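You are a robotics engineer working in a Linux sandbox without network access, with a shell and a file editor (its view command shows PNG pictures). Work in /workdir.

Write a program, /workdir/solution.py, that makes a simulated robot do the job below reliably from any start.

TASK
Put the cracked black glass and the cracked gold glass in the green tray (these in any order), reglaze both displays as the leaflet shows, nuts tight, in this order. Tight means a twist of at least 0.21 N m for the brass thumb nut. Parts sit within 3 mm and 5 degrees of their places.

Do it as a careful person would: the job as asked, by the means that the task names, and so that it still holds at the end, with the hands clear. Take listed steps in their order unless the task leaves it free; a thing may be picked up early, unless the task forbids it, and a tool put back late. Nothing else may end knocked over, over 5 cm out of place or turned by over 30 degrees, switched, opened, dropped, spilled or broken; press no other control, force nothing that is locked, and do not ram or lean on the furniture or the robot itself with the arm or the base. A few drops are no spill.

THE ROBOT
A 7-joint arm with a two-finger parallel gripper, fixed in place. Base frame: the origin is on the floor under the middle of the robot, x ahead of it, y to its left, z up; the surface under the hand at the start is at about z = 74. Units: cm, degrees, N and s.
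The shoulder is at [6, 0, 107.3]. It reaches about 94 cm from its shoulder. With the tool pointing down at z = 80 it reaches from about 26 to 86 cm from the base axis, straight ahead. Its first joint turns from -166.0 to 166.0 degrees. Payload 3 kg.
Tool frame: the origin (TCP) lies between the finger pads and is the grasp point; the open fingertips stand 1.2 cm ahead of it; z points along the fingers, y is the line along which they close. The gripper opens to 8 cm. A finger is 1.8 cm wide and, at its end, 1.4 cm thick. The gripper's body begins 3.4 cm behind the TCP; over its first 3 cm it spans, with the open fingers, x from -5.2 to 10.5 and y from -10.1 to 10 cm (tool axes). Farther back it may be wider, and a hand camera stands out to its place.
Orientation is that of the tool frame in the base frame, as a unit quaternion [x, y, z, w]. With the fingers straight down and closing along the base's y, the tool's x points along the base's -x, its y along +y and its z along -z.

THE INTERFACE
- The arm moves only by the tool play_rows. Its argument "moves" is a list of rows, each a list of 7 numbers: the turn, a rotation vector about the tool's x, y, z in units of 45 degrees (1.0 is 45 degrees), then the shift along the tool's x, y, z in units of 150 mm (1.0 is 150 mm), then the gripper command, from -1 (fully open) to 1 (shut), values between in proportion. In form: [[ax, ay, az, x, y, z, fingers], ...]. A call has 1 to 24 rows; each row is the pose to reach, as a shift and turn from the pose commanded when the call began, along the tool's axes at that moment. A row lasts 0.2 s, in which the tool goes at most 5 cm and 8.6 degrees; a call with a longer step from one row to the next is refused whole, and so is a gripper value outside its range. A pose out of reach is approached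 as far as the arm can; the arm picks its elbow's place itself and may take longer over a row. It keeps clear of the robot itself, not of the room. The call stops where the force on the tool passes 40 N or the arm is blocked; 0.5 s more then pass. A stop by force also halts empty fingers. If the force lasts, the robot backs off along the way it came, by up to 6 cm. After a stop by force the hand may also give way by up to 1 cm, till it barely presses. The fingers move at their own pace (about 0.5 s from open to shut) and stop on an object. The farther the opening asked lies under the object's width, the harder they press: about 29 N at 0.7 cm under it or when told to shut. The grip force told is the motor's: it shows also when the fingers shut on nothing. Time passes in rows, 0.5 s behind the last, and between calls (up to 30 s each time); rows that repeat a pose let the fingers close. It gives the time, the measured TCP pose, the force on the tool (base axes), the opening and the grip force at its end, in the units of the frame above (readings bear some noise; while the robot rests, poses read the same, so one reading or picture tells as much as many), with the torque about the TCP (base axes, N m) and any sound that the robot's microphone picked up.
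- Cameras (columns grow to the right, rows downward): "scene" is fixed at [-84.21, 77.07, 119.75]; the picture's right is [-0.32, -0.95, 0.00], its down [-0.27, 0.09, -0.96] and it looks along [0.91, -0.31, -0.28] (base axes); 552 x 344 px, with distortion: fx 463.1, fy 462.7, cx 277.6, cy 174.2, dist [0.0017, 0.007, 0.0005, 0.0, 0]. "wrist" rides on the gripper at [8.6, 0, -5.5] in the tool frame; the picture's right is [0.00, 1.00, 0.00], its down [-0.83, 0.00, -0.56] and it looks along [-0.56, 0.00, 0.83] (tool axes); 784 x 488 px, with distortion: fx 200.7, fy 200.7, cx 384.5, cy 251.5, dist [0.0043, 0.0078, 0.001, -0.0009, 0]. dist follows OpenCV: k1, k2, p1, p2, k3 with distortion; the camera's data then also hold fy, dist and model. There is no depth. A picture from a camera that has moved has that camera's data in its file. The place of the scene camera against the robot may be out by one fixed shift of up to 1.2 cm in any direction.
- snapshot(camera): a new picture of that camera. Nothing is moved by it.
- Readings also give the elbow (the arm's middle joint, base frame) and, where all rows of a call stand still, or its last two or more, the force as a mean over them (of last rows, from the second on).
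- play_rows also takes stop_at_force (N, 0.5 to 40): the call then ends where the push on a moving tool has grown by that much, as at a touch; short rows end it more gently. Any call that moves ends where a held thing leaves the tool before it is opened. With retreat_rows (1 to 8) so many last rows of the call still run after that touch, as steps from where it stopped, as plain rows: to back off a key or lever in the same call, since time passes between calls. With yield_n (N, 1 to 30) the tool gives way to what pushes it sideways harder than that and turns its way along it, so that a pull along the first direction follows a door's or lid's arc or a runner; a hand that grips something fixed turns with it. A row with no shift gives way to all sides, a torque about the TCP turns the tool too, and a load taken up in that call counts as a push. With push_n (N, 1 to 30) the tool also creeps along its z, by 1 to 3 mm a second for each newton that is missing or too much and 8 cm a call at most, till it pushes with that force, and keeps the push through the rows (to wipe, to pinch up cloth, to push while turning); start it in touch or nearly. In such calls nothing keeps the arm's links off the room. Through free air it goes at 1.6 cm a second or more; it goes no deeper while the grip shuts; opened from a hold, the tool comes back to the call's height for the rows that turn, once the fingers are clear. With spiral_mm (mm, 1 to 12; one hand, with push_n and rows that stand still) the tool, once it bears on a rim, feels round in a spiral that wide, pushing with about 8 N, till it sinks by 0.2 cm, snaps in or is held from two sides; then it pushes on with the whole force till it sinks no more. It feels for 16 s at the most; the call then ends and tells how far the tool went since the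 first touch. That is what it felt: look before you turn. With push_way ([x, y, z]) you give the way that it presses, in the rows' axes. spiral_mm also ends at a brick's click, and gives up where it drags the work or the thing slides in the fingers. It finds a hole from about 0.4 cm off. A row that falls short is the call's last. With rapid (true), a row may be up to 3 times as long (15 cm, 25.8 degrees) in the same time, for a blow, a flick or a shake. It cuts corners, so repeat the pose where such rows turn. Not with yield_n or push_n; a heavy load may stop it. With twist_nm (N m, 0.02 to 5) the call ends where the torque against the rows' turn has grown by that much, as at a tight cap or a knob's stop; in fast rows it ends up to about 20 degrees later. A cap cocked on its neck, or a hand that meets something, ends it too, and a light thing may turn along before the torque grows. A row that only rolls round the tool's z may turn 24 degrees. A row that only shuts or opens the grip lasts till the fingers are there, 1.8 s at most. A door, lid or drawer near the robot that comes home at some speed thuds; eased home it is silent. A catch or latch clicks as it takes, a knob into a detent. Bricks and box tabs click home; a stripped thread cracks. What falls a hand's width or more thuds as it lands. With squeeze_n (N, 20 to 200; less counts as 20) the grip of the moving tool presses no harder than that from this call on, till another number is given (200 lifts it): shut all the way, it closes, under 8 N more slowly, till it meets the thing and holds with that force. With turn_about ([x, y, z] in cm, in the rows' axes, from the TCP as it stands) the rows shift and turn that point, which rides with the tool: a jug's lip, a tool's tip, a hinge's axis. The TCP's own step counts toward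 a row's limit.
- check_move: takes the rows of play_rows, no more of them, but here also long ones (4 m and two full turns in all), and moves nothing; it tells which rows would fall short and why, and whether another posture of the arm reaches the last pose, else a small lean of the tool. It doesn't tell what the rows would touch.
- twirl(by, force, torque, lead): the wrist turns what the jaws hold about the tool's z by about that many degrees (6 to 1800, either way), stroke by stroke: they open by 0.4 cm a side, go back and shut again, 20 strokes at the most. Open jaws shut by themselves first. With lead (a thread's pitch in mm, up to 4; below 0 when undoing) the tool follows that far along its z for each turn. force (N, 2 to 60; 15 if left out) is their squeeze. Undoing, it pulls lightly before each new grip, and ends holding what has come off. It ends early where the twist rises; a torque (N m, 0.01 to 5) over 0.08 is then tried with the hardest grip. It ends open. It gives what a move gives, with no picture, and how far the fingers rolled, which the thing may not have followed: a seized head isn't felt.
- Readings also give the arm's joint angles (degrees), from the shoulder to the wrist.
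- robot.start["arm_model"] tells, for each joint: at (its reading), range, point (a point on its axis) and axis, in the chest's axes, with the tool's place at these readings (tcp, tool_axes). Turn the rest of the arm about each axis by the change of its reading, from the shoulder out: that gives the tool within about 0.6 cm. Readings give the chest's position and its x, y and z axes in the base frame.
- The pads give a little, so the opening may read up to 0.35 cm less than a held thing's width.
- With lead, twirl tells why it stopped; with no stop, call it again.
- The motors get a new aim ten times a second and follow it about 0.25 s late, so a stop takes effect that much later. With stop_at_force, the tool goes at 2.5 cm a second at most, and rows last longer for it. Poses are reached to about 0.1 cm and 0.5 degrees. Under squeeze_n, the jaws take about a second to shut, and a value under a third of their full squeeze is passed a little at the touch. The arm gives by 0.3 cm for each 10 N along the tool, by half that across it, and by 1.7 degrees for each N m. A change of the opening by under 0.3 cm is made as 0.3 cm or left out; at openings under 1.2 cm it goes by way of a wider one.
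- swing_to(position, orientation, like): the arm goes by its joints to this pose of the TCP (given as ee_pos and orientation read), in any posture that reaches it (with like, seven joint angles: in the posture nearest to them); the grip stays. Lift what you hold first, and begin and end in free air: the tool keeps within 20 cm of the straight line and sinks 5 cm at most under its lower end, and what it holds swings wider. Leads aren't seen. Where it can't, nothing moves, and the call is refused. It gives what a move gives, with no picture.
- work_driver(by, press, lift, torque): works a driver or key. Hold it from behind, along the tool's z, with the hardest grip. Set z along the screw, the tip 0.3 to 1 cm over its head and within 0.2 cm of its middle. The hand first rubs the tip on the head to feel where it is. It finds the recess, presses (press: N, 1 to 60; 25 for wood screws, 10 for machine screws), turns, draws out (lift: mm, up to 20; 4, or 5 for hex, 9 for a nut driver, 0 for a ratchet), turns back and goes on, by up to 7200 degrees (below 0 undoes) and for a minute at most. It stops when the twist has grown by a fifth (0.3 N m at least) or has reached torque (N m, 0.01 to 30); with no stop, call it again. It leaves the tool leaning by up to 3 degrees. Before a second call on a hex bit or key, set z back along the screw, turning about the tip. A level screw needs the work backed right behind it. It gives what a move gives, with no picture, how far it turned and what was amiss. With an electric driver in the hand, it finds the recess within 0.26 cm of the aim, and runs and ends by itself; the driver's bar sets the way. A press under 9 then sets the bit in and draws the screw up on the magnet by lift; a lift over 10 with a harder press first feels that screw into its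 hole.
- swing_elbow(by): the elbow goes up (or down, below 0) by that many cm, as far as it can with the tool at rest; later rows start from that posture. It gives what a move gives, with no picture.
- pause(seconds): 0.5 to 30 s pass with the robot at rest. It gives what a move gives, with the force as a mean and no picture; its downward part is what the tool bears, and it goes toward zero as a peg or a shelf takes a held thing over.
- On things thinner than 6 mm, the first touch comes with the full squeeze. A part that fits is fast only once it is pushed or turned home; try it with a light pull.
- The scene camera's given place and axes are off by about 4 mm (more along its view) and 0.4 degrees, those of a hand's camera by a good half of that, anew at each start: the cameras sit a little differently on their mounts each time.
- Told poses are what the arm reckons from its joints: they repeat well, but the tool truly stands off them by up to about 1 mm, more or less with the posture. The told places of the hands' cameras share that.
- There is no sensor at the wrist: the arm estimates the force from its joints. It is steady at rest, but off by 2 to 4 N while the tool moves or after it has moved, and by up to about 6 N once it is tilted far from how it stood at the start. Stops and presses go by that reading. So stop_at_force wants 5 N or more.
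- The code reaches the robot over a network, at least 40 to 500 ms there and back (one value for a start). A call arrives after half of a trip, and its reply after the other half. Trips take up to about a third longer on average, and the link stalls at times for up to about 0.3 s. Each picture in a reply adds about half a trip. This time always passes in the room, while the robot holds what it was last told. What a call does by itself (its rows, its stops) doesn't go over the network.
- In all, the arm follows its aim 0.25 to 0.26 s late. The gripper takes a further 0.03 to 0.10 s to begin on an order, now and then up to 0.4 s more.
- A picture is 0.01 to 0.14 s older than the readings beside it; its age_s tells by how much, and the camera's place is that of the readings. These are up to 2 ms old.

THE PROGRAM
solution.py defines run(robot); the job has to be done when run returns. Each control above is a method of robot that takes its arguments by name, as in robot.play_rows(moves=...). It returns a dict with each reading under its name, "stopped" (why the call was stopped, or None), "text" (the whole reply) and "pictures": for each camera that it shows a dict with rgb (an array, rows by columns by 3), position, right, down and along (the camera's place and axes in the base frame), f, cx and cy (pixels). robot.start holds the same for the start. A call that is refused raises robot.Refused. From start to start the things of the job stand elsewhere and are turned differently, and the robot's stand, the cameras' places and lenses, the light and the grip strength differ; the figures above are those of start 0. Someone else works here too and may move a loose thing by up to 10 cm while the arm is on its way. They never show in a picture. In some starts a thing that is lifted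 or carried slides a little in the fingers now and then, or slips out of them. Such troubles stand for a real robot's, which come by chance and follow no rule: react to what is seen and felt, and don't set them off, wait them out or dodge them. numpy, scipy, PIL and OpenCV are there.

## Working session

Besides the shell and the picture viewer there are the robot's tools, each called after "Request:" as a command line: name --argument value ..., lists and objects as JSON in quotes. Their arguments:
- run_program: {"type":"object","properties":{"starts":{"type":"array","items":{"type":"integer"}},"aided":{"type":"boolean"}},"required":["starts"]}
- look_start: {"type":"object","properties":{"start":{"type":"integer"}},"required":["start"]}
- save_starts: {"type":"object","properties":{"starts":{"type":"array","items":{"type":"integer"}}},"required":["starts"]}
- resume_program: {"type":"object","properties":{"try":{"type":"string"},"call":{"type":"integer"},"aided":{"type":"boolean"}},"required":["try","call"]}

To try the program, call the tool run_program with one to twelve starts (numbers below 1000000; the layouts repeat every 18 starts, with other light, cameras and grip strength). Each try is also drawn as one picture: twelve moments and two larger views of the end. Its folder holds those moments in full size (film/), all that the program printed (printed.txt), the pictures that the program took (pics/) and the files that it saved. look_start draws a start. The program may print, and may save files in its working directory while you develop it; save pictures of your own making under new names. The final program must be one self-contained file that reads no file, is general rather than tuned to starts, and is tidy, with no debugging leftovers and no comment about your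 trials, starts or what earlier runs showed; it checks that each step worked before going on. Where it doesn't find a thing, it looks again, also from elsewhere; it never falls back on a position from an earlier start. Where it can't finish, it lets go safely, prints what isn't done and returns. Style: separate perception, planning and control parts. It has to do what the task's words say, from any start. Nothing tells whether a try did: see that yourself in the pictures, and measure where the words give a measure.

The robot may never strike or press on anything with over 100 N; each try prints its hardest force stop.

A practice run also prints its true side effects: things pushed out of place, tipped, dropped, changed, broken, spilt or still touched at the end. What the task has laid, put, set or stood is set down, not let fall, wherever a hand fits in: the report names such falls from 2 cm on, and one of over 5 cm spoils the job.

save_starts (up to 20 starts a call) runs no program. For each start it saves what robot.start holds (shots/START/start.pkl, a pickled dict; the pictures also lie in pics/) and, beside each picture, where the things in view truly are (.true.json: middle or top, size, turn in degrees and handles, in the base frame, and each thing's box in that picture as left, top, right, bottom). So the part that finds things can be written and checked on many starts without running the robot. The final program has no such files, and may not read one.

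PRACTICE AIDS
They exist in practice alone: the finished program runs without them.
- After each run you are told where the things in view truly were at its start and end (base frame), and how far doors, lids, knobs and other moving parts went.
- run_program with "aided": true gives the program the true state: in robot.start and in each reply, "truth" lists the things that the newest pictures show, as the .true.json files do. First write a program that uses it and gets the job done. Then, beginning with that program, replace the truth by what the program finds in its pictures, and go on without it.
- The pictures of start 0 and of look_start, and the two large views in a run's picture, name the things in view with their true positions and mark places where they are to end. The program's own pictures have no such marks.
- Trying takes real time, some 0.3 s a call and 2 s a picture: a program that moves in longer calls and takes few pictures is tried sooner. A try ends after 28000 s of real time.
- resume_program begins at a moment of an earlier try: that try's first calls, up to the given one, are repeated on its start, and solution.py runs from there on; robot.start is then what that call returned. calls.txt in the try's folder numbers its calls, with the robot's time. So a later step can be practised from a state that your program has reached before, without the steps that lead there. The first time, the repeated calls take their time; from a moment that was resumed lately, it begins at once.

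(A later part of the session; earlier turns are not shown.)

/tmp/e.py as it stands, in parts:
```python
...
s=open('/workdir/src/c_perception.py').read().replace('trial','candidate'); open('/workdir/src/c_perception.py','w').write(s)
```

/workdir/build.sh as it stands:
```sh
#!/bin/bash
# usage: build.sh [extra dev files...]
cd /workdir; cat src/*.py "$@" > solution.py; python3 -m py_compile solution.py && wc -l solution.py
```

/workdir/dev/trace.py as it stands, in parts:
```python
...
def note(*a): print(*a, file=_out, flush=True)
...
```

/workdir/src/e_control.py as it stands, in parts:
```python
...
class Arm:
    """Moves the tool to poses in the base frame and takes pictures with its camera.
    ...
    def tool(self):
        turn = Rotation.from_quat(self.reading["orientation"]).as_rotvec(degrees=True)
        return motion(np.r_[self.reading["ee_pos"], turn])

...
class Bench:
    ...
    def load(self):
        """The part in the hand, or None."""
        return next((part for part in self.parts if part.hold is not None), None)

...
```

Request:
run_program --starts '[700,701,702,703,704,705,706,707,708,709,710,711]'

```text
start 700: the program ran to its end; ended at 223 s after 230 calls; force stops 0; side effects: none; picture: runs/068_start700/film.png
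truly, at the start (base frame, cm): cracked black glass middle [9.5, 57.2, 76.8], turned -50.0 degrees; scrap top [25.1, 69.7, 74.4], turned -43.0 degrees; cracked gold glass middle [15.4, 50.1, 76.8], turned -50.0 degrees; bare display middle [8.3, 56.2, 76.6], turned -50.0 degrees; new white glass middle [40.8, 21.0, 76.6], turned -31.0 degrees; orange press pad middle [-0.4, 61.9, 76.7], turned -36.0 degrees; black guide bar middle [49.5, 56.4, 74.7], turned 109.0 degrees; bare display middle [14.2, 49.1, 76.6], turned -50.0 degrees; new white glass middle [48.7, 16.3, 76.6], turned -31.0 degrees; orange press pad middle [9.3, 75.3, 76.7], turned -71.0 degrees; black guide bar middle [28.9, 32.3, 74.7], turned 140.0 degrees; clear press plate middle [61.4, 31.6, 75.7], turned -45.0 degrees; brass thumb nut middle [57.0, 13.2, 74.7], turned -40.0 degrees; brass thumb nut middle [52.6, 9.0, 74.7], turned 116.0 degrees; press pad rest middle [-0.4, 61.9, 75.2], turned -36.0 degrees
truly, at the end (base frame, cm): cracked black glass middle [9.5, 57.2, 76.8], turned -50.0 degrees; scrap top [25.1, 69.7, 74.4], turned -43.0 degrees; cracked gold glass middle [15.4, 50.1, 76.8], turned -50.0 degrees; bare display middle [8.3, 56.2, 76.6], turned -50.0 degrees; new white glass middle [40.8, 21.0, 76.6], turned -31.0 degrees; orange press pad middle [-0.4, 61.9, 76.7], turned -36.0 degrees; black guide bar middle [49.5, 56.4, 74.7], turned 109.0 degrees; bare display middle [14.2, 49.1, 76.6], turned -50.0 degrees; new white glass middle [48.7, 16.3, 76.6], turned -31.0 degrees; orange press pad middle [9.3, 75.3, 76.7], turned -71.0 degrees; black guide bar middle [28.9, 32.3, 74.7], turned 140.0 degrees; clear press plate middle [61.4, 31.6, 75.7], turned -45.0 degrees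; brass thumb nut middle [57.0, 13.2, 74.7], turned -40.0 degrees; brass thumb nut middle [52.6, 9.0, 74.7], turned 116.0 degrees; display rest middle [11.2, 52.6, 75.2], turned -50.0 degrees; press pad rest middle [-0.4, 61.9, 75.2], turned -36.0 degrees
Stopped: the cracked gold glass could not be brought into its place. Not done: put the cracked glasses in the tray; lay the displays on their beds; set the guide bars on their dowels; lay the new glasses; lay the press pads; set the press plate over the studs; put the nuts on the studs; tighten the nuts.

start 701: the program ran to its end; ended at 1268 s after 578 calls; force stops 0; side effects: none; picture: runs/068_start701/film.png
truly, at the start (base frame, cm): cracked black glass middle [14.9, 58.5, 76.8], turned -42.0 degrees; scrap top [31.6, 67.1, 74.4], turned -45.0 degrees; cracked gold glass middle [21.7, 52.3, 76.8], turned -42.0 degrees; bare display middle [13.8, 57.3, 76.6], turned -42.0 degrees; new white glass middle [48.6, 24.2, 76.6], turned -45.0 degrees; orange press pad middle [6.1, 64.1, 76.7], turned -53.0 degrees; black guide bar middle [57.3, 54.0, 74.7], turned -68.0 degrees; bare display middle [20.6, 51.2, 76.6], turned -42.0 degrees; new white glass middle [55.2, 17.7, 76.6], turned -45.0 degrees; orange press pad middle [24.9, 81.3, 76.7], turned -32.0 degrees; black guide bar middle [35.1, 32.1, 74.7], turned 136.0 degrees; clear press plate middle [68.6, 33.0, 75.7], turned 90.0 degrees; brass thumb nut middle [42.8, 15.5, 74.7], turned 99.0 degrees; brass thumb nut middle [62.3, 10.6, 74.7], turned 27.0 degrees; bonding mould middle [42.7, 44.3, 76.8], turned -45.0 degrees; display rest middle [17.2, 54.3, 75.2], turned -42.0 degrees
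truly, at the end (base frame, cm): cracked black glass middle [30.5, 68.2, 74.7], turned -45.0 degrees; scrap top [31.6, 67.1, 74.4], turned -45.0 degrees; cracked gold glass middle [32.6, 66.0, 74.5], turned -45.0 degrees; new white glass middle [39.7, 47.2, 76.9], turned -45.0 degrees; orange press pad middle [39.6, 47.1, 77.2], turned -45.0 degrees; black guide bar middle [47.2, 48.7, 76.7], turned -45.0 degrees; new white glass middle [45.6, 41.2, 76.9], turned -45.0 degrees; orange press pad middle [45.6, 41.3, 77.2], turned 135.0 degrees; black guide bar middle [38.1, 39.7, 76.7], turned 135.0 degrees; clear press plate middle [42.7, 44.2, 79.2], turned 135.0 degrees; brass thumb nut middle [35.7, 51.2, 79.0], turned -126.0 degrees; brass thumb nut middle [49.6, 37.3, 79.0], turned 114.0 degrees; bonding mould middle [42.6, 44.2, 76.8], turned -45.0 degrees; green tray middle [31.6, 67.1, 75.2], turned -45.0 degrees; display rest middle [17.2, 54.3, 75.2], turned -42.0 degrees; press pad rest middle [24.9, 81.3, 75.2], turned -32.0 degrees
Both displays are reglazed and the nuts are tight.

start 702: the program ran to its end; ended at 1167 s after 570 calls; force stops 0; side effects: none; picture: runs/068_start702/film.png
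truly, at the start (base frame, cm): cracked black glass middle [14.1, 47.9, 76.8], turned -59.0 degrees; scrap top [30.2, 59.8, 74.4], turned 132.0 degrees; cracked gold glass middle [18.8, 40.0, 76.8], turned -59.0 degrees; bare display middle [12.7, 47.1, 76.6], turned -59.0 degrees; new white glass middle [45.7, 15.6, 76.6], turned -53.0 degrees; orange press pad middle [6.8, 56.6, 76.7], turned -20.0 degrees; black guide bar middle [54.4, 40.2, 74.7], turned -30.0 degrees; bare display middle [17.4, 39.2, 76.6], turned -59.0 degrees; new white glass middle [51.3, 8.3, 76.6], turned -53.0 degrees; orange press pad middle [18.6, 67.9, 76.7], turned -56.0 degrees; black guide bar middle [28.2, 21.6, 74.7], turned -55.0 degrees; clear press plate middle [69.1, 22.5, 75.7], turned -36.0 degrees; brass thumb nut middle [65.1, 8.4, 74.7], turned 166.0 degrees; brass thumb nut middle [57.6, -3.7, 74.7], turned 20.0 degrees; display rest middle [15.1, 43.1, 75.2], turned -59.0 degrees; bonding mould middle [39.2, 33.7, 76.8], turned -45.0 degrees
truly, at the end (base frame, cm): cracked black glass middle [31.2, 58.7, 74.7], turned -48.0 degrees; scrap top [30.1, 59.9, 74.4], turned 132.0 degrees; cracked gold glass middle [29.0, 61.1, 74.5], turned -48.0 degrees; new white glass middle [36.0, 36.7, 76.9], turned -45.0 degrees; orange press pad middle [42.1, 30.6, 77.2], turned -45.0 degrees; black guide bar middle [43.6, 38.2, 76.7], turned -45.0 degrees; new white glass middle [42.0, 30.7, 76.9], turned -45.0 degrees; orange press pad middle [36.1, 36.6, 77.2], turned -45.0 degrees; black guide bar middle [34.5, 29.2, 76.7], turned 135.0 degrees; clear press plate middle [39.1, 33.6, 79.2], turned -45.0 degrees; brass thumb nut middle [32.2, 40.6, 79.0], turned -102.0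 degrees; brass thumb nut middle [46.0, 26.8, 79.0], turned 110.0 degrees; bonding mould middle [39.1, 33.7, 76.8], turned -45.0 degrees; display rest middle [15.1, 43.1, 75.2], turned -59.0 degrees; green tray middle [30.1, 59.9, 75.2], turned 132.0 degrees; press pad rest middle [6.8, 56.6, 75.2], turned -20.0 degrees
Both displays are reglazed and the nuts are tight.

start 703: the program ran to its end; ended at 484 s after 225 calls; force stops 0; side effects: none; picture: runs/068_start703/film.png
truly, at the start (base frame, cm): cracked black glass middle [9.9, 62.6, 76.8], turned -45.0 degrees; scrap top [28.7, 66.5, 74.4], turned -133.0 degrees; cracked gold glass middle [16.4, 56.1, 76.8], turned -45.0 degrees; bare display middle [8.8, 61.4, 76.6], turned -45.0 degrees; new white glass middle [47.6, 29.9, 76.6], turned -46.0 degrees; orange press pad middle [0.5, 68.1, 76.7], turned -51.0 degrees; black guide bar middle [52.3, 57.9, 74.7], turned 118.0 degrees; bare display middle [15.3, 55.0, 76.6], turned -45.0 degrees; new white glass middle [53.9, 23.3, 76.6], turned -46.0 degrees; orange press pad middle [19.1, 83.8, 76.7], turned -35.0 degrees; black guide bar middle [25.6, 36.9, 74.7], turned 133.0 degrees; clear press plate middle [67.1, 36.1, 75.7], turned -25.0 degrees; brass thumb nut middle [51.0, 9.9, 74.7], turned 57.0 degrees; brass thumb nut middle [57.2, 12.9, 74.7], turned 116.0 degrees; display rest middle [12.0, 58.2, 75.2], turned -45.0 degrees; bonding mould middle [39.2, 47.8, 76.8], turned -45.0 degrees
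truly, at the end (base frame, cm): cracked black glass middle [27.6, 65.4, 74.7], turned 47.0 degrees; scrap top [28.7, 66.5, 74.4], turned -133.0 degrees; cracked gold glass middle [29.7, 67.6, 74.5], turned 47.0 degrees; bare display middle [36.2, 50.8, 76.7], turned -45.0 degrees; new white glass middle [44.6, 34.1, 75.2], turned -46.0 degrees; orange press pad middle [0.5, 68.1, 76.7], turned -51.0 degrees; black guide bar middle [43.7, 52.3, 76.7], turned -45.0 degrees; bare display middle [42.1, 44.9, 76.7], turned -45.0 degrees; new white glass middle [54.0, 23.3, 76.6], turned -46.0 degrees; orange press pad middle [19.1, 83.8, 76.7], turned -35.0 degrees; black guide bar middle [34.6, 43.3, 76.7], turned 135.0 degrees; clear press plate middle [67.1, 36.1, 75.7], turned -25.0 degrees; brass thumb nut middle [51.0, 9.9, 74.7], turned 57.0 degrees; brass thumb nut middle [57.2, 12.9, 74.7], turned 116.0 degrees; new glass rest middle [50.8, 26.6, 75.2], turned -46.0 degrees; bonding mould middle [39.2, 47.8, 76.8], turned -45.0 degrees
The new white glass has slipped from the fingers.
Stopped: the new white glass was not found. Not done: lay the new glasses; lay the press pads; set the press plate over the studs; put the nuts on the studs; tighten the nuts.

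start 704: the program ran to its end; ended at 1172 s after 619 calls; force stops 0; side effects: none; picture: runs/068_start704/film.png
truly, at the start (base frame, cm): cracked black glass middle [6.6, 49.7, 76.8], turned -34.0 degrees; scrap top [27.3, 62.1, 74.4], turned -156.0 degrees; cracked gold glass middle [14.2, 44.5, 76.8], turned -34.0 degrees; bare display middle [5.7, 48.4, 76.6], turned -34.0 degrees; new white glass middle [39.5, 15.4, 76.6], turned -53.0 degrees; orange press pad middle [0.5, 56.5, 76.7], turned -42.0 degrees; black guide bar middle [47.3, 49.5, 74.7], turned -81.0 degrees; bare display middle [13.3, 43.2, 76.6], turned -34.0 degrees; new white glass middle [45.0, 8.1, 76.6], turned -53.0 degrees; orange press pad middle [13.2, 71.5, 76.7], turned -37.0 degrees; black guide bar middle [20.4, 30.3, 74.7], turned -16.0 degrees; clear press plate middle [66.1, 26.0, 75.7], turned 150.0 degrees; brass thumb nut middle [57.7, 16.3, 74.7], turned -131.0 degrees; brass thumb nut middle [50.9, 21.1, 74.7], turned 175.0 degrees; display rest middle [9.5, 45.8, 75.2], turned -34.0 degrees; press pad rest middle [0.5, 56.5, 75.2], turned -42.0 degrees
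truly, at the end (base frame, cm): cracked black glass middle [26.0, 61.5, 74.7], turned 24.0 degrees; scrap top [27.3, 62.1, 74.4], turned -156.0 degrees; cracked gold glass middle [28.7, 62.7, 74.5], turned 24.0 degrees; new white glass middle [32.6, 40.1, 76.9], turned -45.0 degrees; orange press pad middle [38.6, 34.2, 77.2], turned -45.0 degrees; black guide bar middle [40.2, 41.7, 76.7], turned -45.0 degrees; new white glass middle [38.6, 34.2, 76.9], turned -45.0 degrees; orange press pad middle [32.6, 40.1, 77.2], turned -45.0 degrees; black guide bar middle [31.1, 32.6, 76.7], turned 135.0 degrees; clear press plate middle [35.6, 37.2, 79.2], turned 135.0 degrees; brass thumb nut middle [42.5, 30.2, 79.0], turned -71.0 degrees; brass thumb nut middle [28.6, 44.1, 79.0], turned 175.0 degrees; bonding mould middle [35.6, 37.2, 76.8], turned -45.0 degrees; new glass rest middle [42.2, 11.8, 75.2], turned -53.0 degrees; leaflet middle [61.4, 60.8, 87.3], turned -44.0 degrees; green tray middle [27.3, 62.1, 75.2], turned -156.0 degrees
Both displays are reglazed and the nuts are tight.

start 705: the program ran to its end; ended at 1286 s after 652 calls; force stops 0; side effects: none; picture: runs/068_start705/film.png
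truly, at the start (base frame, cm): cracked black glass middle [38.9, 36.4, 76.8], turned -86.0 degrees; scrap top [66.1, 29.1, 74.4], turned -93.0 degrees; cracked gold glass middle [39.6, 27.2, 76.8], turned -86.0 degrees; bare display middle [37.3, 36.2, 76.6], turned -86.0 degrees; new white glass middle [44.0, -15.2, 76.6], turned -85.0 degrees; orange press pad middle [40.3, 46.1, 76.7], turned -108.0 degrees; black guide bar middle [67.6, 5.7, 74.7], turned -108.0 degrees; bare display middle [38.0, 27.1, 76.6], turned -86.0 degrees; new white glass middle [44.7, -24.4, 76.6], turned -85.0 degrees; orange press pad middle [68.0, 47.1, 76.7], turned -101.0 degrees; black guide bar middle [36.2, 6.2, 74.7], turned 108.0 degrees; clear press plate middle [63.8, -22.3, 75.7], turned 112.0 degrees; brass thumb nut middle [33.0, -27.8, 74.7], turned 129.0 degrees; brass thumb nut middle [32.5, -17.7, 74.7], turned 82.0 degrees; bonding mould middle [51.5, 6.1, 76.8], turned -90.0 degrees; new glass rest middle [44.4, -19.8, 75.2], turned -85.0 degrees
truly, at the end (base frame, cm): cracked black glass middle [66.1, 27.6, 74.7], turned -93.0 degrees; scrap top [66.1, 29.1, 74.4], turned -93.0 degrees; cracked gold glass middle [66.3, 30.7, 74.5], turned -93.0 degrees; new white glass middle [51.5, 10.2, 76.9], turned -90.0 degrees; orange press pad middle [51.5, 1.9, 77.2], turned -90.0 degrees; black guide bar middle [57.9, 6.1, 76.7], turned -90.0 degrees; new white glass middle [51.5, 1.9, 76.9], turned -90.0 degrees; orange press pad middle [51.5, 10.3, 77.2], turned 90.0 degrees; black guide bar middle [45.1, 6.1, 76.7], turned 90.0 degrees; clear press plate middle [51.5, 6.1, 79.2], turned 90.0 degrees; brass thumb nut middle [51.5, -3.7, 79.0], turned -168.0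 degrees; brass thumb nut middle [51.5, 15.9, 79.0], turned -149.0 degrees; bonding mould middle [51.5, 6.1, 76.8], turned -90.0 degrees; new glass rest middle [44.4, -19.8, 75.2], turned -85.0 degrees; leaflet middle [86.9, 6.1, 87.3], turned -90.0 degrees; green tray middle [66.1, 29.1, 75.2], turned -93.0 degrees
Both displays are reglazed and the nuts are tight.

start 706: the program ran to its end; ended at 1138 s after 557 calls; force stops 0; side effects: none; picture: runs/068_start706/film.png
truly, at the start (base frame, cm): cracked black glass middle [19.2, 62.4, 76.8], turned -46.0 degrees; scrap top [35.1, 70.6, 74.4], turned -45.0 degrees; cracked gold glass middle [25.5, 55.8, 76.8], turned -46.0 degrees; bare display middle [18.0, 61.3, 76.6], turned -46.0 degrees; new white glass middle [53.4, 29.3, 76.6], turned -32.0 degrees; orange press pad middle [8.9, 69.9, 76.7], turned -42.0 degrees; black guide bar middle [53.9, 59.6, 74.7], turned 142.0 degrees; bare display middle [24.4, 54.7, 76.6], turned -46.0 degrees; new white glass middle [61.2, 24.4, 76.6], turned -32.0 degrees; orange press pad middle [21.7, 78.8, 76.7], turned -67.0 degrees; black guide bar middle [32.4, 40.3, 74.7], turned 144.0 degrees; clear press plate middle [75.7, 35.2, 75.7], turned -52.0 degrees; brass thumb nut middle [48.4, 18.9, 74.7], turned 107.0 degrees; brass thumb nut middle [62.4, 7.7, 74.7], turned 105.0 degrees; display rest middle [21.2, 58.0, 75.2], turned -46.0 degrees; press pad rest middle [8.9, 69.9, 75.2], turned -42.0 degrees
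truly, at the end (base frame, cm): cracked black glass middle [34.1, 71.7, 74.7], turned -45.0 degrees; scrap top [35.1, 70.6, 74.4], turned -45.0 degrees; cracked gold glass middle [36.2, 69.6, 74.5], turned -45.0 degrees; new white glass middle [43.3, 50.8, 76.9], turned -45.0 degrees; orange press pad middle [43.2, 50.8, 77.2], turned -45.0 degrees; black guide bar middle [50.8, 52.3, 76.7], turned -45.0 degrees; new white glass middle [49.2, 44.9, 76.9], turned -45.0 degrees; orange press pad middle [49.3, 44.8, 77.2], turned 135.0 degrees; black guide bar middle [41.8, 43.3, 76.7], turned 135.0 degrees; clear press plate middle [46.3, 47.8, 79.2], turned -45.0 degrees; brass thumb nut middle [39.3, 54.7, 79.0], turned -131.0 degrees; brass thumb nut middle [53.2, 40.9, 79.0], turned -163.0 degrees; bonding mould middle [46.2, 47.8, 76.8], turned -45.0 degrees; new glass rest middle [57.3, 26.9, 75.2], turned -32.0 degrees; green tray middle [35.1, 70.6, 75.2], turned -45.0 degrees; leaflet middle [58.7, 79.2, 87.3], turned -35.0 degrees
Both displays are reglazed and the nuts are tight.

start 707: the program ran to its end; ended at 1173 s after 536 calls; force stops 0; side effects: none; picture: runs/068_start707/film.png
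truly, at the start (base frame, cm): cracked black glass middle [19.2, 53.1, 76.8], turned -51.0 degrees; scrap top [32.1, 63.7, 74.4], turned 51.0 degrees; cracked gold glass middle [25.0, 45.9, 76.8], turned -51.0 degrees; bare display middle [18.0, 52.1, 76.6], turned -51.0 degrees; new white glass middle [56.0, 21.9, 76.6], turned -60.0 degrees; orange press pad middle [11.8, 63.0, 76.7], turned -51.0 degrees; black guide bar middle [65.1, 44.0, 74.7], turned 152.0 degrees; bare display middle [23.8, 44.9, 76.6], turned -51.0 degrees; new white glass middle [60.6, 13.9, 76.6], turned -60.0 degrees; orange press pad middle [20.7, 74.2, 76.7], turned -53.0 degrees; black guide bar middle [39.2, 25.7, 74.7], turned 143.0 degrees; clear press plate middle [79.5, 27.9, 75.7], turned -128.0 degrees; brass thumb nut middle [68.5, 5.9, 74.7], turned -173.0 degrees; brass thumb nut middle [51.8, 8.2, 74.7], turned -101.0 degrees; display rest middle [20.9, 48.5, 75.2], turned -51.0 degrees; bonding mould middle [46.2, 40.7, 76.8], turned -45.0 degrees
truly, at the end (base frame, cm): cracked black glass middle [31.2, 62.6, 74.7], turned 51.0 degrees; scrap top [32.1, 63.7, 74.4], turned 51.0 degrees; cracked gold glass middle [33.3, 65.1, 74.5], turned 51.0 degrees; new white glass middle [43.3, 43.7, 76.9], turned -45.0 degrees; orange press pad middle [49.3, 37.7, 77.2], turned -45.0 degrees; black guide bar middle [50.8, 45.2, 76.7], turned -45.0 degrees; new white glass middle [49.2, 37.7, 76.9], turned -45.0 degrees; orange press pad middle [43.3, 43.6, 77.2], turned -46.0 degrees; black guide bar middle [41.7, 36.2, 76.7], turned 135.0 degrees; clear press plate middle [46.3, 40.7, 79.2], turned -45.0 degrees; brass thumb nut middle [53.1, 33.8, 79.0], turned -117.0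 degrees; brass thumb nut middle [39.3, 47.7, 79.0], turned -5.0 degrees; bonding mould middle [46.2, 40.7, 76.8], turned -45.0 degrees; new glass rest middle [58.3, 17.9, 75.2], turned -60.0 degrees; leaflet middle [70.6, 66.0, 87.3], turned -48.0 degrees; display rest middle [20.9, 48.5, 75.2], turned -51.0 degrees
Both displays are reglazed and the nuts are tight.

start 708: the program ran to its end; ended at 1177 s after 558 calls; force stops 0; side effects: none; picture: runs/068_start708/film.png
truly, at the start (base frame, cm): cracked black glass middle [11.0, 55.9, 76.8], turned -50.0 degrees; scrap top [26.5, 68.5, 74.4], turned -127.0 degrees; cracked gold glass middle [17.0, 48.9, 76.8], turned -50.0 degrees; bare display middle [9.8, 54.8, 76.6], turned -50.0 degrees; new white glass middle [44.2, 21.3, 76.6], turned -49.0 degrees; orange press pad middle [3.0, 65.0, 76.7], turned -17.0 degrees; black guide bar middle [50.0, 52.4, 74.7], turned 154.0 degrees; bare display middle [15.7, 47.8, 76.6], turned -50.0 degrees; new white glass middle [50.3, 14.4, 76.6], turned -49.0 degrees; orange press pad middle [16.8, 83.3, 76.7], turned -32.0 degrees; black guide bar middle [23.6, 33.6, 74.7], turned 138.0 degrees; clear press plate middle [59.4, 31.7, 75.7], turned -45.0 degrees; brass thumb nut middle [56.3, 11.1, 74.7], turned -49.0 degrees; brass thumb nut middle [73.4, 49.0, 74.7], turned 163.0 degrees; bonding mould middle [35.6, 44.3, 76.8], turned -45.0 degrees; new glass rest middle [47.2, 17.9, 75.2], turned -49.0 degrees
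truly, at the end (base frame, cm): cracked black glass middle [25.7, 67.4, 74.7], turned 53.0 degrees; scrap top [26.5, 68.5, 74.4], turned -127.0 degrees; cracked gold glass middle [27.5, 69.7, 74.5], turned 53.0 degrees; new white glass middle [32.7, 47.2, 76.9], turned -45.0 degrees; orange press pad middle [38.6, 41.4, 77.2], turned -45.0 degrees; black guide bar middle [40.2, 48.8, 76.7], turned -45.0 degrees; new white glass middle [38.6, 41.3, 76.9], turned -45.0 degrees; orange press pad middle [32.7, 47.3, 77.2], turned 135.0 degrees; black guide bar middle [31.1, 39.7, 76.7], turned 135.0 degrees; clear press plate middle [35.6, 44.2, 79.2], turned -45.0 degrees; brass thumb nut middle [42.5, 37.3, 79.0], turned 13.0 degrees; brass thumb nut middle [28.7, 51.2, 79.0], turned 149.0 degrees; bonding mould middle [35.6, 44.3, 76.8], turned -45.0 degrees; new glass rest middle [47.2, 17.9, 75.2], turned -49.0 degrees; display rest middle [12.8, 51.3, 75.2], turned -50.0 degrees; leaflet middle [55.9, 72.4, 87.3], turned -42.0 degrees
Both displays are reglazed and the nuts are tight.

start 709: the program ran to its end; ended at 1180 s after 549 calls; force stops 0; side effects: none; picture: runs/068_start709/film.png
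truly, at the start (base frame, cm): cracked black glass middle [14.7, 49.5, 76.8], turned -44.0 degrees; scrap top [33.2, 60.0, 74.4], turned -35.0 degrees; cracked gold glass middle [21.4, 43.1, 76.8], turned -44.0 degrees; bare display middle [13.6, 48.3, 76.6], turned -44.0 degrees; new white glass middle [42.9, 12.5, 76.6], turned -37.0 degrees; orange press pad middle [2.8, 55.3, 76.7], turned -71.0 degrees; black guide bar middle [49.7, 48.9, 74.7], turned -55.0 degrees; bare display middle [20.3, 42.0, 76.6], turned -44.0 degrees; new white glass middle [50.3, 7.0, 76.6], turned -37.0 degrees; orange press pad middle [19.5, 72.5, 76.7], turned -47.0 degrees; black guide bar middle [24.6, 27.5, 74.7], turned -27.0 degrees; clear press plate middle [65.5, 22.8, 75.7], turned -125.0 degrees; brass thumb nut middle [54.4, -1.8, 74.7], turned 34.0 degrees; brass thumb nut middle [62.0, 3.4, 74.7], turned -77.0 degrees; bonding mould middle [39.2, 33.7, 76.8], turned -45.0 degrees; new glass rest middle [46.6, 9.8, 75.2], turned -37.0 degrees
truly, at the end (base frame, cm): cracked black glass middle [32.0, 60.9, 74.7], turned -35.0 degrees; scrap top [33.2, 60.0, 74.4], turned -35.0 degrees; cracked gold glass middle [34.4, 59.2, 74.5], turned -36.0 degrees; bare display middle [36.2, 36.7, 76.7], turned -45.0 degrees; new white glass middle [36.2, 36.7, 76.9], turned -45.0 degrees; orange press pad middle [42.2, 30.8, 77.2], turned -45.0 degrees; black guide bar middle [43.7, 38.2, 76.7], turned -45.0 degrees; new white glass middle [42.2, 30.8, 76.9], turned -45.0 degrees; orange press pad middle [36.3, 36.6, 77.2], turned -45.0 degrees; black guide bar middle [34.7, 29.2, 76.7], turned 135.0 degrees; clear press plate middle [39.2, 33.7, 79.2], turned -45.0 degrees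; brass thumb nut middle [46.1, 26.7, 79.0], turned 99.0 degrees; brass thumb nut middle [32.2, 40.6, 79.0], turned 15.0 degrees; bonding mould middle [39.2, 33.7, 76.8], turned -45.0 degrees; new glass rest middle [46.6, 9.8, 75.2], turned -37.0 degrees; leaflet middle [63.9, 58.7, 87.3], turned -47.0 degrees
Both displays are reglazed and the nuts are tight.

start 710: the program ran to its end; ended at 1496 s after 599 calls; force stops 0; side effects: none; picture: runs/068_start710/film.png
truly, at the start (base frame, cm): cracked black glass middle [12.9, 54.8, 76.8], turned -39.0 degrees; scrap top [28.1, 63.6, 74.4], turned -45.0 degrees; cracked gold glass middle [20.0, 49.0, 76.8], turned -39.0 degrees; bare display middle [11.9, 53.6, 76.6], turned -39.0 degrees; new white glass middle [47.6, 22.8, 76.6], turned -49.0 degrees; orange press pad middle [2.0, 61.7, 76.7], turned -60.0 degrees; black guide bar middle [47.6, 56.6, 74.7], turned 176.0 degrees; bare display middle [19.0, 47.7, 76.6], turned -39.0 degrees; new white glass middle [53.6, 15.8, 76.6], turned -49.0 degrees; orange press pad middle [21.7, 77.9, 76.7], turned -54.0 degrees; black guide bar middle [25.3, 31.7, 74.7], turned -36.0 degrees; clear press plate middle [69.9, 32.2, 75.7], turned -55.0 degrees; brass thumb nut middle [60.6, 12.0, 74.7], turned -22.0 degrees; brass thumb nut middle [38.8, 17.2, 74.7], turned -44.0 degrees; press pad rest middle [2.0, 61.7, 75.2], turned -60.0 degrees; display rest middle [15.5, 50.6, 75.2], turned -39.0 degrees
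truly, at the end (base frame, cm): cracked black glass middle [26.9, 64.7, 74.7], turned -45.0 degrees; scrap top [28.1, 63.6, 74.4], turned -45.0 degrees; cracked gold glass middle [29.1, 62.5, 74.5], turned -45.0 degrees; new white glass middle [36.2, 43.7, 76.9], turned -45.0 degrees; orange press pad middle [36.3, 43.6, 77.2], turned -45.0 degrees; black guide bar middle [43.8, 45.2, 76.8], turned -45.0 degrees; new white glass middle [42.1, 37.7, 76.9], turned -45.0 degrees; orange press pad middle [42.1, 37.8, 77.2], turned 135.0 degrees; black guide bar middle [34.7, 36.1, 76.8], turned 135.0 degrees; clear press plate middle [39.0, 40.8, 80.0], turned -45.0 degrees; brass thumb nut middle [46.4, 33.5, 80.9], turned 154.0 degrees; brass thumb nut middle [32.3, 47.6, 79.0], turned -180.0 degrees; bonding mould middle [39.2, 40.7, 76.8], turned -45.0 degrees; new glass rest middle [50.6, 19.3, 75.2], turned -49.0 degrees; leaflet middle [64.2, 65.7, 87.3], turned -45.0 degrees; green tray middle [28.1, 63.6, 75.2], turned -45.0 degrees
Stopped: a nut is not seen on its stud. Not done: tighten the nuts.

start 711: the program ran to its end; ended at 2127 s after 947 calls; force stops 1, the hardest at 45 N; side effects: none; picture: runs/068_start711/film.png
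truly, at the start (base frame, cm): cracked black glass middle [40.0, 39.3, 76.8], turned -76.0 degrees; scrap top [64.1, 35.3, 74.4], turned -112.0 degrees; cracked gold glass middle [42.1, 30.3, 76.8], turned -76.0 degrees; bare display middle [38.4, 38.9, 76.6], turned -76.0 degrees; new white glass middle [42.2, -9.6, 76.6], turned -88.0 degrees; orange press pad middle [43.7, 50.8, 76.7], turned -105.0 degrees; black guide bar middle [67.2, 11.9, 74.7], turned -116.0 degrees; bare display middle [40.6, 30.0, 76.6], turned -76.0 degrees; new white glass middle [42.6, -18.8, 76.6], turned -88.0 degrees; orange press pad middle [61.6, 53.7, 76.7], turned -79.0 degrees; black guide bar middle [34.3, 12.1, 74.7], turned -88.0 degrees; clear press plate middle [59.2, -18.1, 75.7], turned 96.0 degrees; brass thumb nut middle [41.2, -27.7, 74.7], turned 131.0 degrees; brass thumb nut middle [32.2, -14.3, 74.7], turned 80.0 degrees; bonding mould middle [51.5, 11.1, 76.8], turned -90.0 degrees; display rest middle [39.5, 34.4, 75.2], turned -76.0 degrees
truly, at the end (base frame, cm): cracked black glass middle [63.4, 33.9, 74.7], turned -113.0 degrees; scrap top [64.1, 35.3, 74.4], turned -113.0 degrees; cracked gold glass middle [64.6, 36.8, 74.5], turned -112.0 degrees; bare display middle [52.2, 14.5, 76.7], turned -85.0 degrees; new white glass middle [38.0, 0.0, 74.1], turned -91.0 degrees; orange press pad middle [43.7, 50.8, 76.7], turned -105.0 degrees; black guide bar middle [58.9, 11.0, 76.7], turned -84.0 degrees; bare display middle [53.0, 6.2, 76.7], turned -84.0 degrees; new white glass middle [42.5, -18.8, 76.6], turned -88.0 degrees; orange press pad middle [61.6, 53.7, 76.7], turned -79.0 degrees; black guide bar middle [46.3, 9.8, 76.7], turned 95.0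 degrees; clear press plate middle [59.2, -18.1, 75.7], turned 96.0 degrees; brass thumb nut middle [41.2, -27.7, 74.7], turned 131.0 degrees; brass thumb nut middle [32.2, -14.3, 74.7], turned 80.0 degrees; new glass rest middle [42.4, -14.2, 75.2], turned -88.0 degrees; bonding mould middle [52.6, 10.4, 76.8], turned -84.0 degrees
The bare display has slipped from the fingers.
The new white glass has slipped from the fingers.
The new white glass has slipped from the fingers.
Stopped: the new white glass was not found. Not done: lay the new glasses; lay the press pads; set the press plate over the studs; put the nuts on the studs; tighten the nuts.
```

```bash
cd /workdir; cmp solution.py runs/068_start700/solution.py && echo same; for s in 700 703 710 711; do echo $s $(ls runs/068_start$s/pics/*_wrist.png | wc -l) $(wc -l < runs/068_start$s/calls.txt); done; ls runs/068_start700/pics | head -8; cat runs/068_start700/pics/$(ls runs/068_start700/pics | grep wrist.json | head -1); sed -n 80,140p dev/trace.py
```

```text
same
700 108 230
703 80 225
710 156 599
711 408 947
000_scene.json
000_scene.png
000_wrist.json
000_wrist.png
001_wrist.json
001_wrist.png
004_wrist.json
004_wrist.png
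{"position": [-21.31, 35.25, 114.56], "right": [0.0006, 1.0, 0.0001], "down": [0.8272, -0.0006, 0.5619], "along": [0.5619, -0.0003, -0.8272], "f": 200.7, "cx": 384.5, "cy": 251.5, "fy": 200.7, "dist": [0.0043, 0.0078, 0.001, -0.0009, 0], "model": "radial", "age_s": 0.127}_mv, _lw = Arm.move, Arm.lower; MOVES = []
def move(s, *t, **k):
    a = s.tool; r = _mv(s, *t, **k); MOVES.append((sys._getframe(1).f_code.co_name, _S['robot'].n, a, t[-1], s.tool, r)); return r
def _lower(s, t, *a, **k):
    b = s.tool; r = _lw(s, t, *a, **k); MOVES.append(('lower', _S['robot'].n, b, t, s.tool, r)); return r
Arm.move, Arm.lower = move, _lower
_rt = Arm.resists_turning
def _resists(arm, squeeze):
    seen = []; play = arm.play
    def spy(*a, **k): r = play(*a, **k); seen.append(f'{arm.reading["ft_torque"][2]*100:.0f}/{arm.opening*100-280:.0f}'); g.append(arm.reading['gripper_force']); return r
    g = []; arm.play = spy; r = _rt(arm, squeeze); del arm.play; note('  RESISTS', r, max(g), *seen); return r
Arm.resists_turning = _resists
_trace(Job, '__init__', lambda s, r: _S.update(job=s) or 'start')
_run = run
def _prepare(robot): return robot
def run(robot):
    _S['robot'] = _Proxy(robot); t = _time.time()
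    try: _run(_prepare(_S['robot']))
    finally:
        note(f'real {_time.time()-t:.0f}s cpu {_time.process_time():.0f}s pictures {len(LOG)}'); pickle.dump(LOG, open('log.pkl', 'wb')); pickle.dump(MOVES, open('moves.pkl', 'wb'))
```

View /workdir/runs/068_start700/film.png

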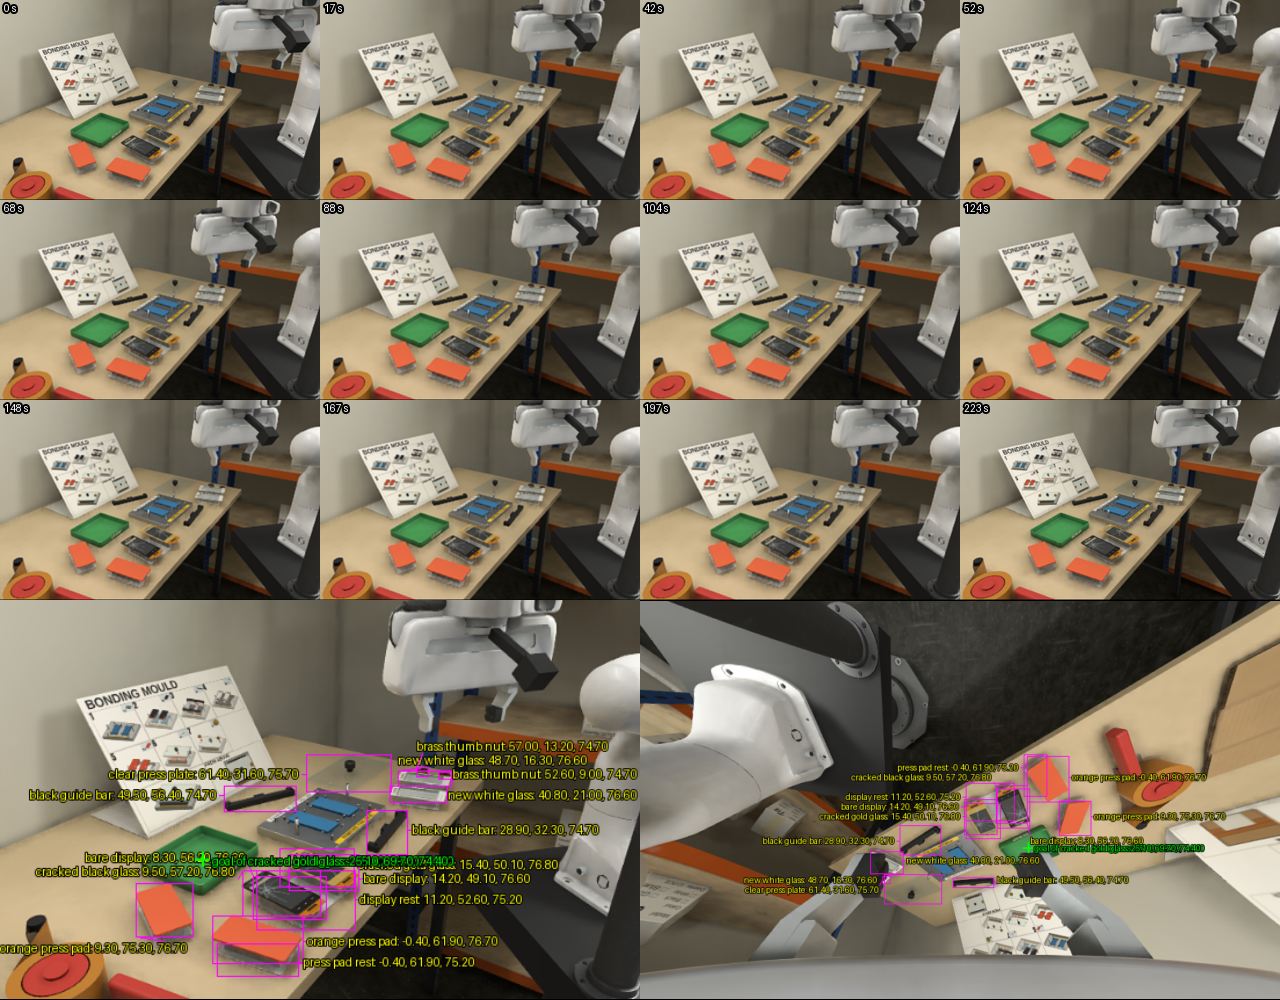

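```bash
cd /workdir && cat > /tmp/first.py <<'EOF'

_pl = Arm.play
def play(s, *a, **k):
    r = _pl(s, *a, **k); note('play', _S['robot'].n, s.tool[:3, 3], s.reading['joint angles'], r)
    if _S['robot'].n > 9: raise SystemExit
    return r
Arm.play = play
_r0 = run
def run(robot):
    note(robot.start['ee_pos'], robot.start['joint angles'], robot.start['arm_model'])
    try: _r0(robot)
    except SystemExit: pass
EOF
./build.sh dev/trace.py /tmp/first.py; python3 - <<'EOF'
import glob,json,numpy as np
R={}
for d in sorted(glob.glob('/workdir/runs/*')):
    try: c=json.load(open(d+'/pics/000_wrist.json'))
    except Exception: continue
    if c['position'][2]<108: continue
    R[d.split('start')[1]]=np.array(c['position'])+[8.6,0,-5.5]
for k,p in sorted(R.items(),key=lambda kv:-np.arctan2(kv[1][1],kv[1][0]-6))[:14]: print(k,p.round(1),round(np.degrees(np.arctan2(p[1],p[0]-6))),round(np.hypot(p[1],p[0]-6)))
print(len(R), sorted(round(np.hypot(p[1],p[0]-6)) for p in R.values())[:12], sorted(round(np.degrees(np.arctan2(p[1],p[0]-6))) for p in R.values())[:8])
EOF
```

```text
1958 solution.py
700 [-12.7  35.2 109.1] 118 40
200 [ -5.7  38.4 107.8] 107 40
203 [ -7.8  47.9 104.1] 106 50
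307 [ -4.8  44.7 107.9] 104 46
205 [ -3.9  44.9 102.5] 102 46
122 [ -0.5  41.1 106.6] 99 42
606 [  1.2  46.  102.9] 96 46
508 [  2.2  41.2 108.2] 95 41
506 [  3.7  40.  103.1] 93 40
706 [  3.3  48.3 104.1] 93 48
114 [  5.2  46.4 107.5] 91 46
401 [  6.4  48.2 103.3] 90 48
6 [  7.1  41.5 107.4] 89 42
502 [ 11.8  46.9 103.1] 83 47
62 [33, 33, 34, 35, 35, 35, 36, 36, 37, 38, 39, 39] [-30, -23, -18, -9, -5, -5, 14, 17]
```

Request:
resume_program --try "068_start700" --call 0

```text
refused: call: 1 to 230 in that try
```

View /workdir/runs/068_start703/film.png

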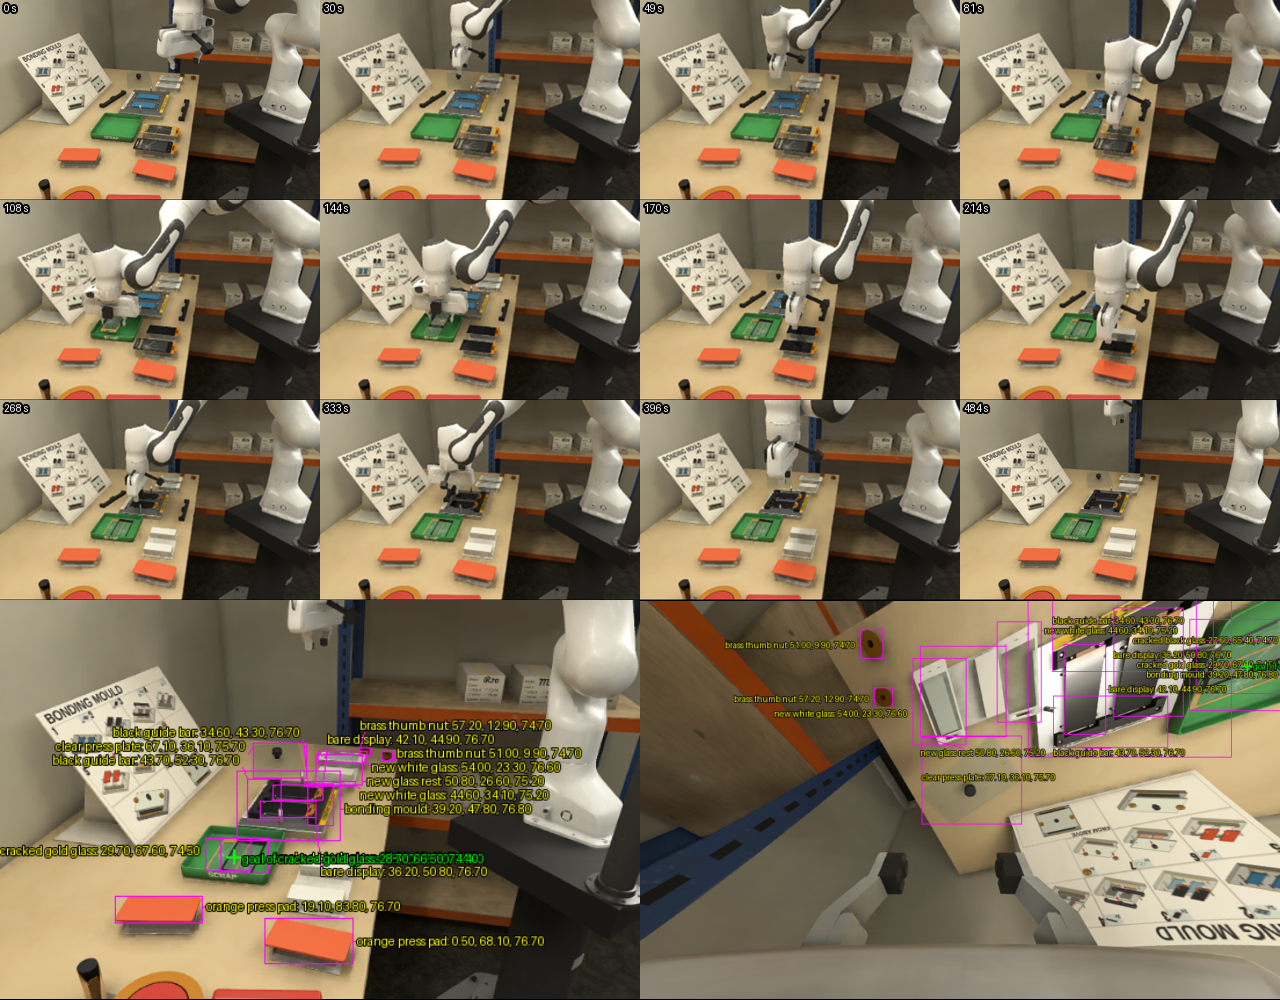

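Request:
resume_program --try "068_start700" --call 1

```text
start 700: the program ran to its end; ended at 11 s after 11 calls; force stops 0; side effects: none; picture: runs/069_start700/film.png
truly, at the start (base frame, cm): cracked black glass middle [9.5, 57.2, 76.8], turned -50.0 degrees; scrap top [25.1, 69.7, 74.4], turned -43.0 degrees; cracked gold glass middle [15.4, 50.1, 76.8], turned -50.0 degrees; bare display middle [8.3, 56.2, 76.6], turned -50.0 degrees; new white glass middle [40.8, 21.0, 76.6], turned -31.0 degrees; orange press pad middle [-0.4, 61.9, 76.7], turned -36.0 degrees; black guide bar middle [49.5, 56.4, 74.7], turned 109.0 degrees; bare display middle [14.2, 49.1, 76.6], turned -50.0 degrees; new white glass middle [48.7, 16.3, 76.6], turned -31.0 degrees; orange press pad middle [9.3, 75.3, 76.7], turned -71.0 degrees; black guide bar middle [28.9, 32.3, 74.7], turned 140.0 degrees; clear press plate middle [61.4, 31.6, 75.7], turned -45.0 degrees; brass thumb nut middle [57.0, 13.2, 74.7], turned -40.0 degrees; brass thumb nut middle [52.6, 9.0, 74.7], turned 116.0 degrees; press pad rest middle [-0.4, 61.9, 75.2], turned -36.0 degrees
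truly, at the end (base frame, cm): cracked black glass middle [9.5, 57.2, 76.8], turned -50.0 degrees; scrap top [25.1, 69.7, 74.4], turned -43.0 degrees; cracked gold glass middle [15.4, 50.1, 76.8], turned -50.0 degrees; bare display middle [8.3, 56.2, 76.6], turned -50.0 degrees; new white glass middle [40.8, 21.0, 76.6], turned -31.0 degrees; orange press pad middle [-0.4, 61.9, 76.7], turned -36.0 degrees; black guide bar middle [49.5, 56.4, 74.7], turned 109.0 degrees; bare display middle [14.2, 49.1, 76.6], turned -50.0 degrees; new white glass middle [48.7, 16.3, 76.6], turned -31.0 degrees; orange press pad middle [9.3, 75.3, 76.7], turned -71.0 degrees; black guide bar middle [28.9, 32.3, 74.7], turned 140.0 degrees; clear press plate middle [61.4, 31.6, 75.7], turned -45.0 degrees; brass thumb nut middle [57.0, 13.2, 74.7], turned -40.0 degrees; brass thumb nut middle [52.6, 9.0, 74.7], turned 116.0 degrees; display rest middle [11.2, 52.6, 75.2], turned -50.0 degrees; press pad rest middle [-0.4, 61.9, 75.2], turned -36.0 degrees
```

```bash
cd /workdir && ls -d runs/069*; cut -c1-900 runs/069*/trace.txt; head -14 runs/068_start700/calls.txt
```

```text
runs/069_start700
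[-12.71, 35.24, 109.12] [55.5, -47.3, 52.1, 140.4, 36.7, 76.5, 86.7] {'at': [55.47, -47.3, 52.15, 140.43, 36.66, 76.45, 86.67], 'range': [[-164.0, 164.0], [-99.0, 99.0], [-164.0, 164.0], [6.0, 174.0], [-164.0, 164.0], [-33.0, 179.0], [-209.0, 119.0]], 'point': [[6.0, 0.0, 0.0], [6.0, 0.0, 0.0], [-7.16, -19.13, 21.43], [-10.58, -12.61, 25.15], [-13.22, 26.49, 22.54], [-13.22, 26.49, 22.54], [-12.71, 35.26, 11.83]], 'axis': [[0.0, 0.0, 1.0], [-0.8239, 0.5668, 0.0], [-0.4165, -0.6055, 0.6782], [-0.8091, -0.0934, -0.5802], [0.0569, 0.9702, -0.2355], [-0.9983, 0.0586, 0.0001], [-0.0001, -0.0013, -1.0]], 'slides': [False, False, False, False, False, False, False], 'tcp': [-12.71, 35.25, 1.83], 'tool_axes': [[-1.0, 0.0005, 0.0001], [0.0005, 1.0, -0.0013], [-0.0001, -0.0013, -1.0]]}
start
play 2 [-12.7   35.25 109.12] [55.5, -47.3, 52.1, 140.4, 36.7, 76.5, 86.7] None
  #3 SHORT play<travel<go_to t's body; short by 1.0 cm and 1.0 degrees)
joints allow a turn about the tool's z of: [70.0, 0.0]
chest position: [-0.02, -0.01, 107.29]
chest axes: [[1.0, 0.0, 0.0], [0.0, 1.0, 0.0], [0.0, 0.0, 1.0]]
play 3 [ -5.75  36.79 107.56] [28.3, -71.8, 59.1, 141.3, 54.9, 93.6, 54.4] the arm fell short
  #5 SHORT play<travel<go_to t's body; short by 1.4 cm and 1.0 degrees)
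joints allow a turn about the tool's z of: [70.0, 0.0]
chest position: [-0.02, -0.01, 107.29]
chest axes: [[1.0, 0.0, 0.0], [0.0, 1.0, 0.0], [0.0, 0.0, 1.0]]
play 5 [ -5.8   36.78 107.56] [28.4, -72.0, 59.2, 141.3, 54.9, 93.6, 54.6] the arm fell short
  #7 SHORT play<travel<go_to t's body; short by 1.3 cm and 1.0 degrees)
joints allow a turn about the tool's z of: [70.0, 0.0]
chest position: [-0.02, -0.01, 107.29]
chest axes: [[1.0, 0.0, 0.0], [0.0, 1.0, 0.0], [0.0, 0.0, 1.0]]
play 7 [ -5.8   36.78 107.56] [28.4, -72.0, 59.2, 141.3, 54.9, 93.6, 54.6] the arm fell short
  #9 SHORT play<travel<go_to t's body; short by 0.8 cm and 2.0 degrees)
joints allow a turn about the tool's z of: [70.0, 0.0]
chest position: [-0.02, -0.01, 107.29]
chest axes: [[1.0, 0.0, 0.0], [0.0, 1.0, 0.0], [0.0, 0.0, 1.0]]
play 9 [ -5.8   36.78 107.56] [28.4, -72.0, 59.2, 141.3, 54.9, 93.6, 54.6] the arm fell short
  #11 SHORT play<travel<go_to t's body; short by 0.8 cm and 2.0 degrees)
joints allow a turn about the tool's z of: [70.0, 0.0]
chest position: [-0.02, -0.01, 107.29]
chest axes: [[1.0, 0.0, 0.0], [0.0, 1.0, 0.0], [0.0, 0.0, 1.0]]
play 11 [ -5.8   36.78 107.56] [28.4, -72.0, 59.2, 141.3, 54.9, 93.6, 54.6] the arm fell short
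real 12s cpu 4s pictures 5
1 0.1 s snapshot
2 2.0 s play_rows
3 4.2 s play_rows
4 4.3 s snapshot
5 6.7 s play_rows
6 6.8 s snapshot
7 7.8 s play_rows
8 7.9 s snapshot
9 8.9 s play_rows
10 9.0 s snapshot
11 10.0 s play_rows
12 10.1 s snapshot
13 11.2 s play_rows
14 11.2 s snapshot
```

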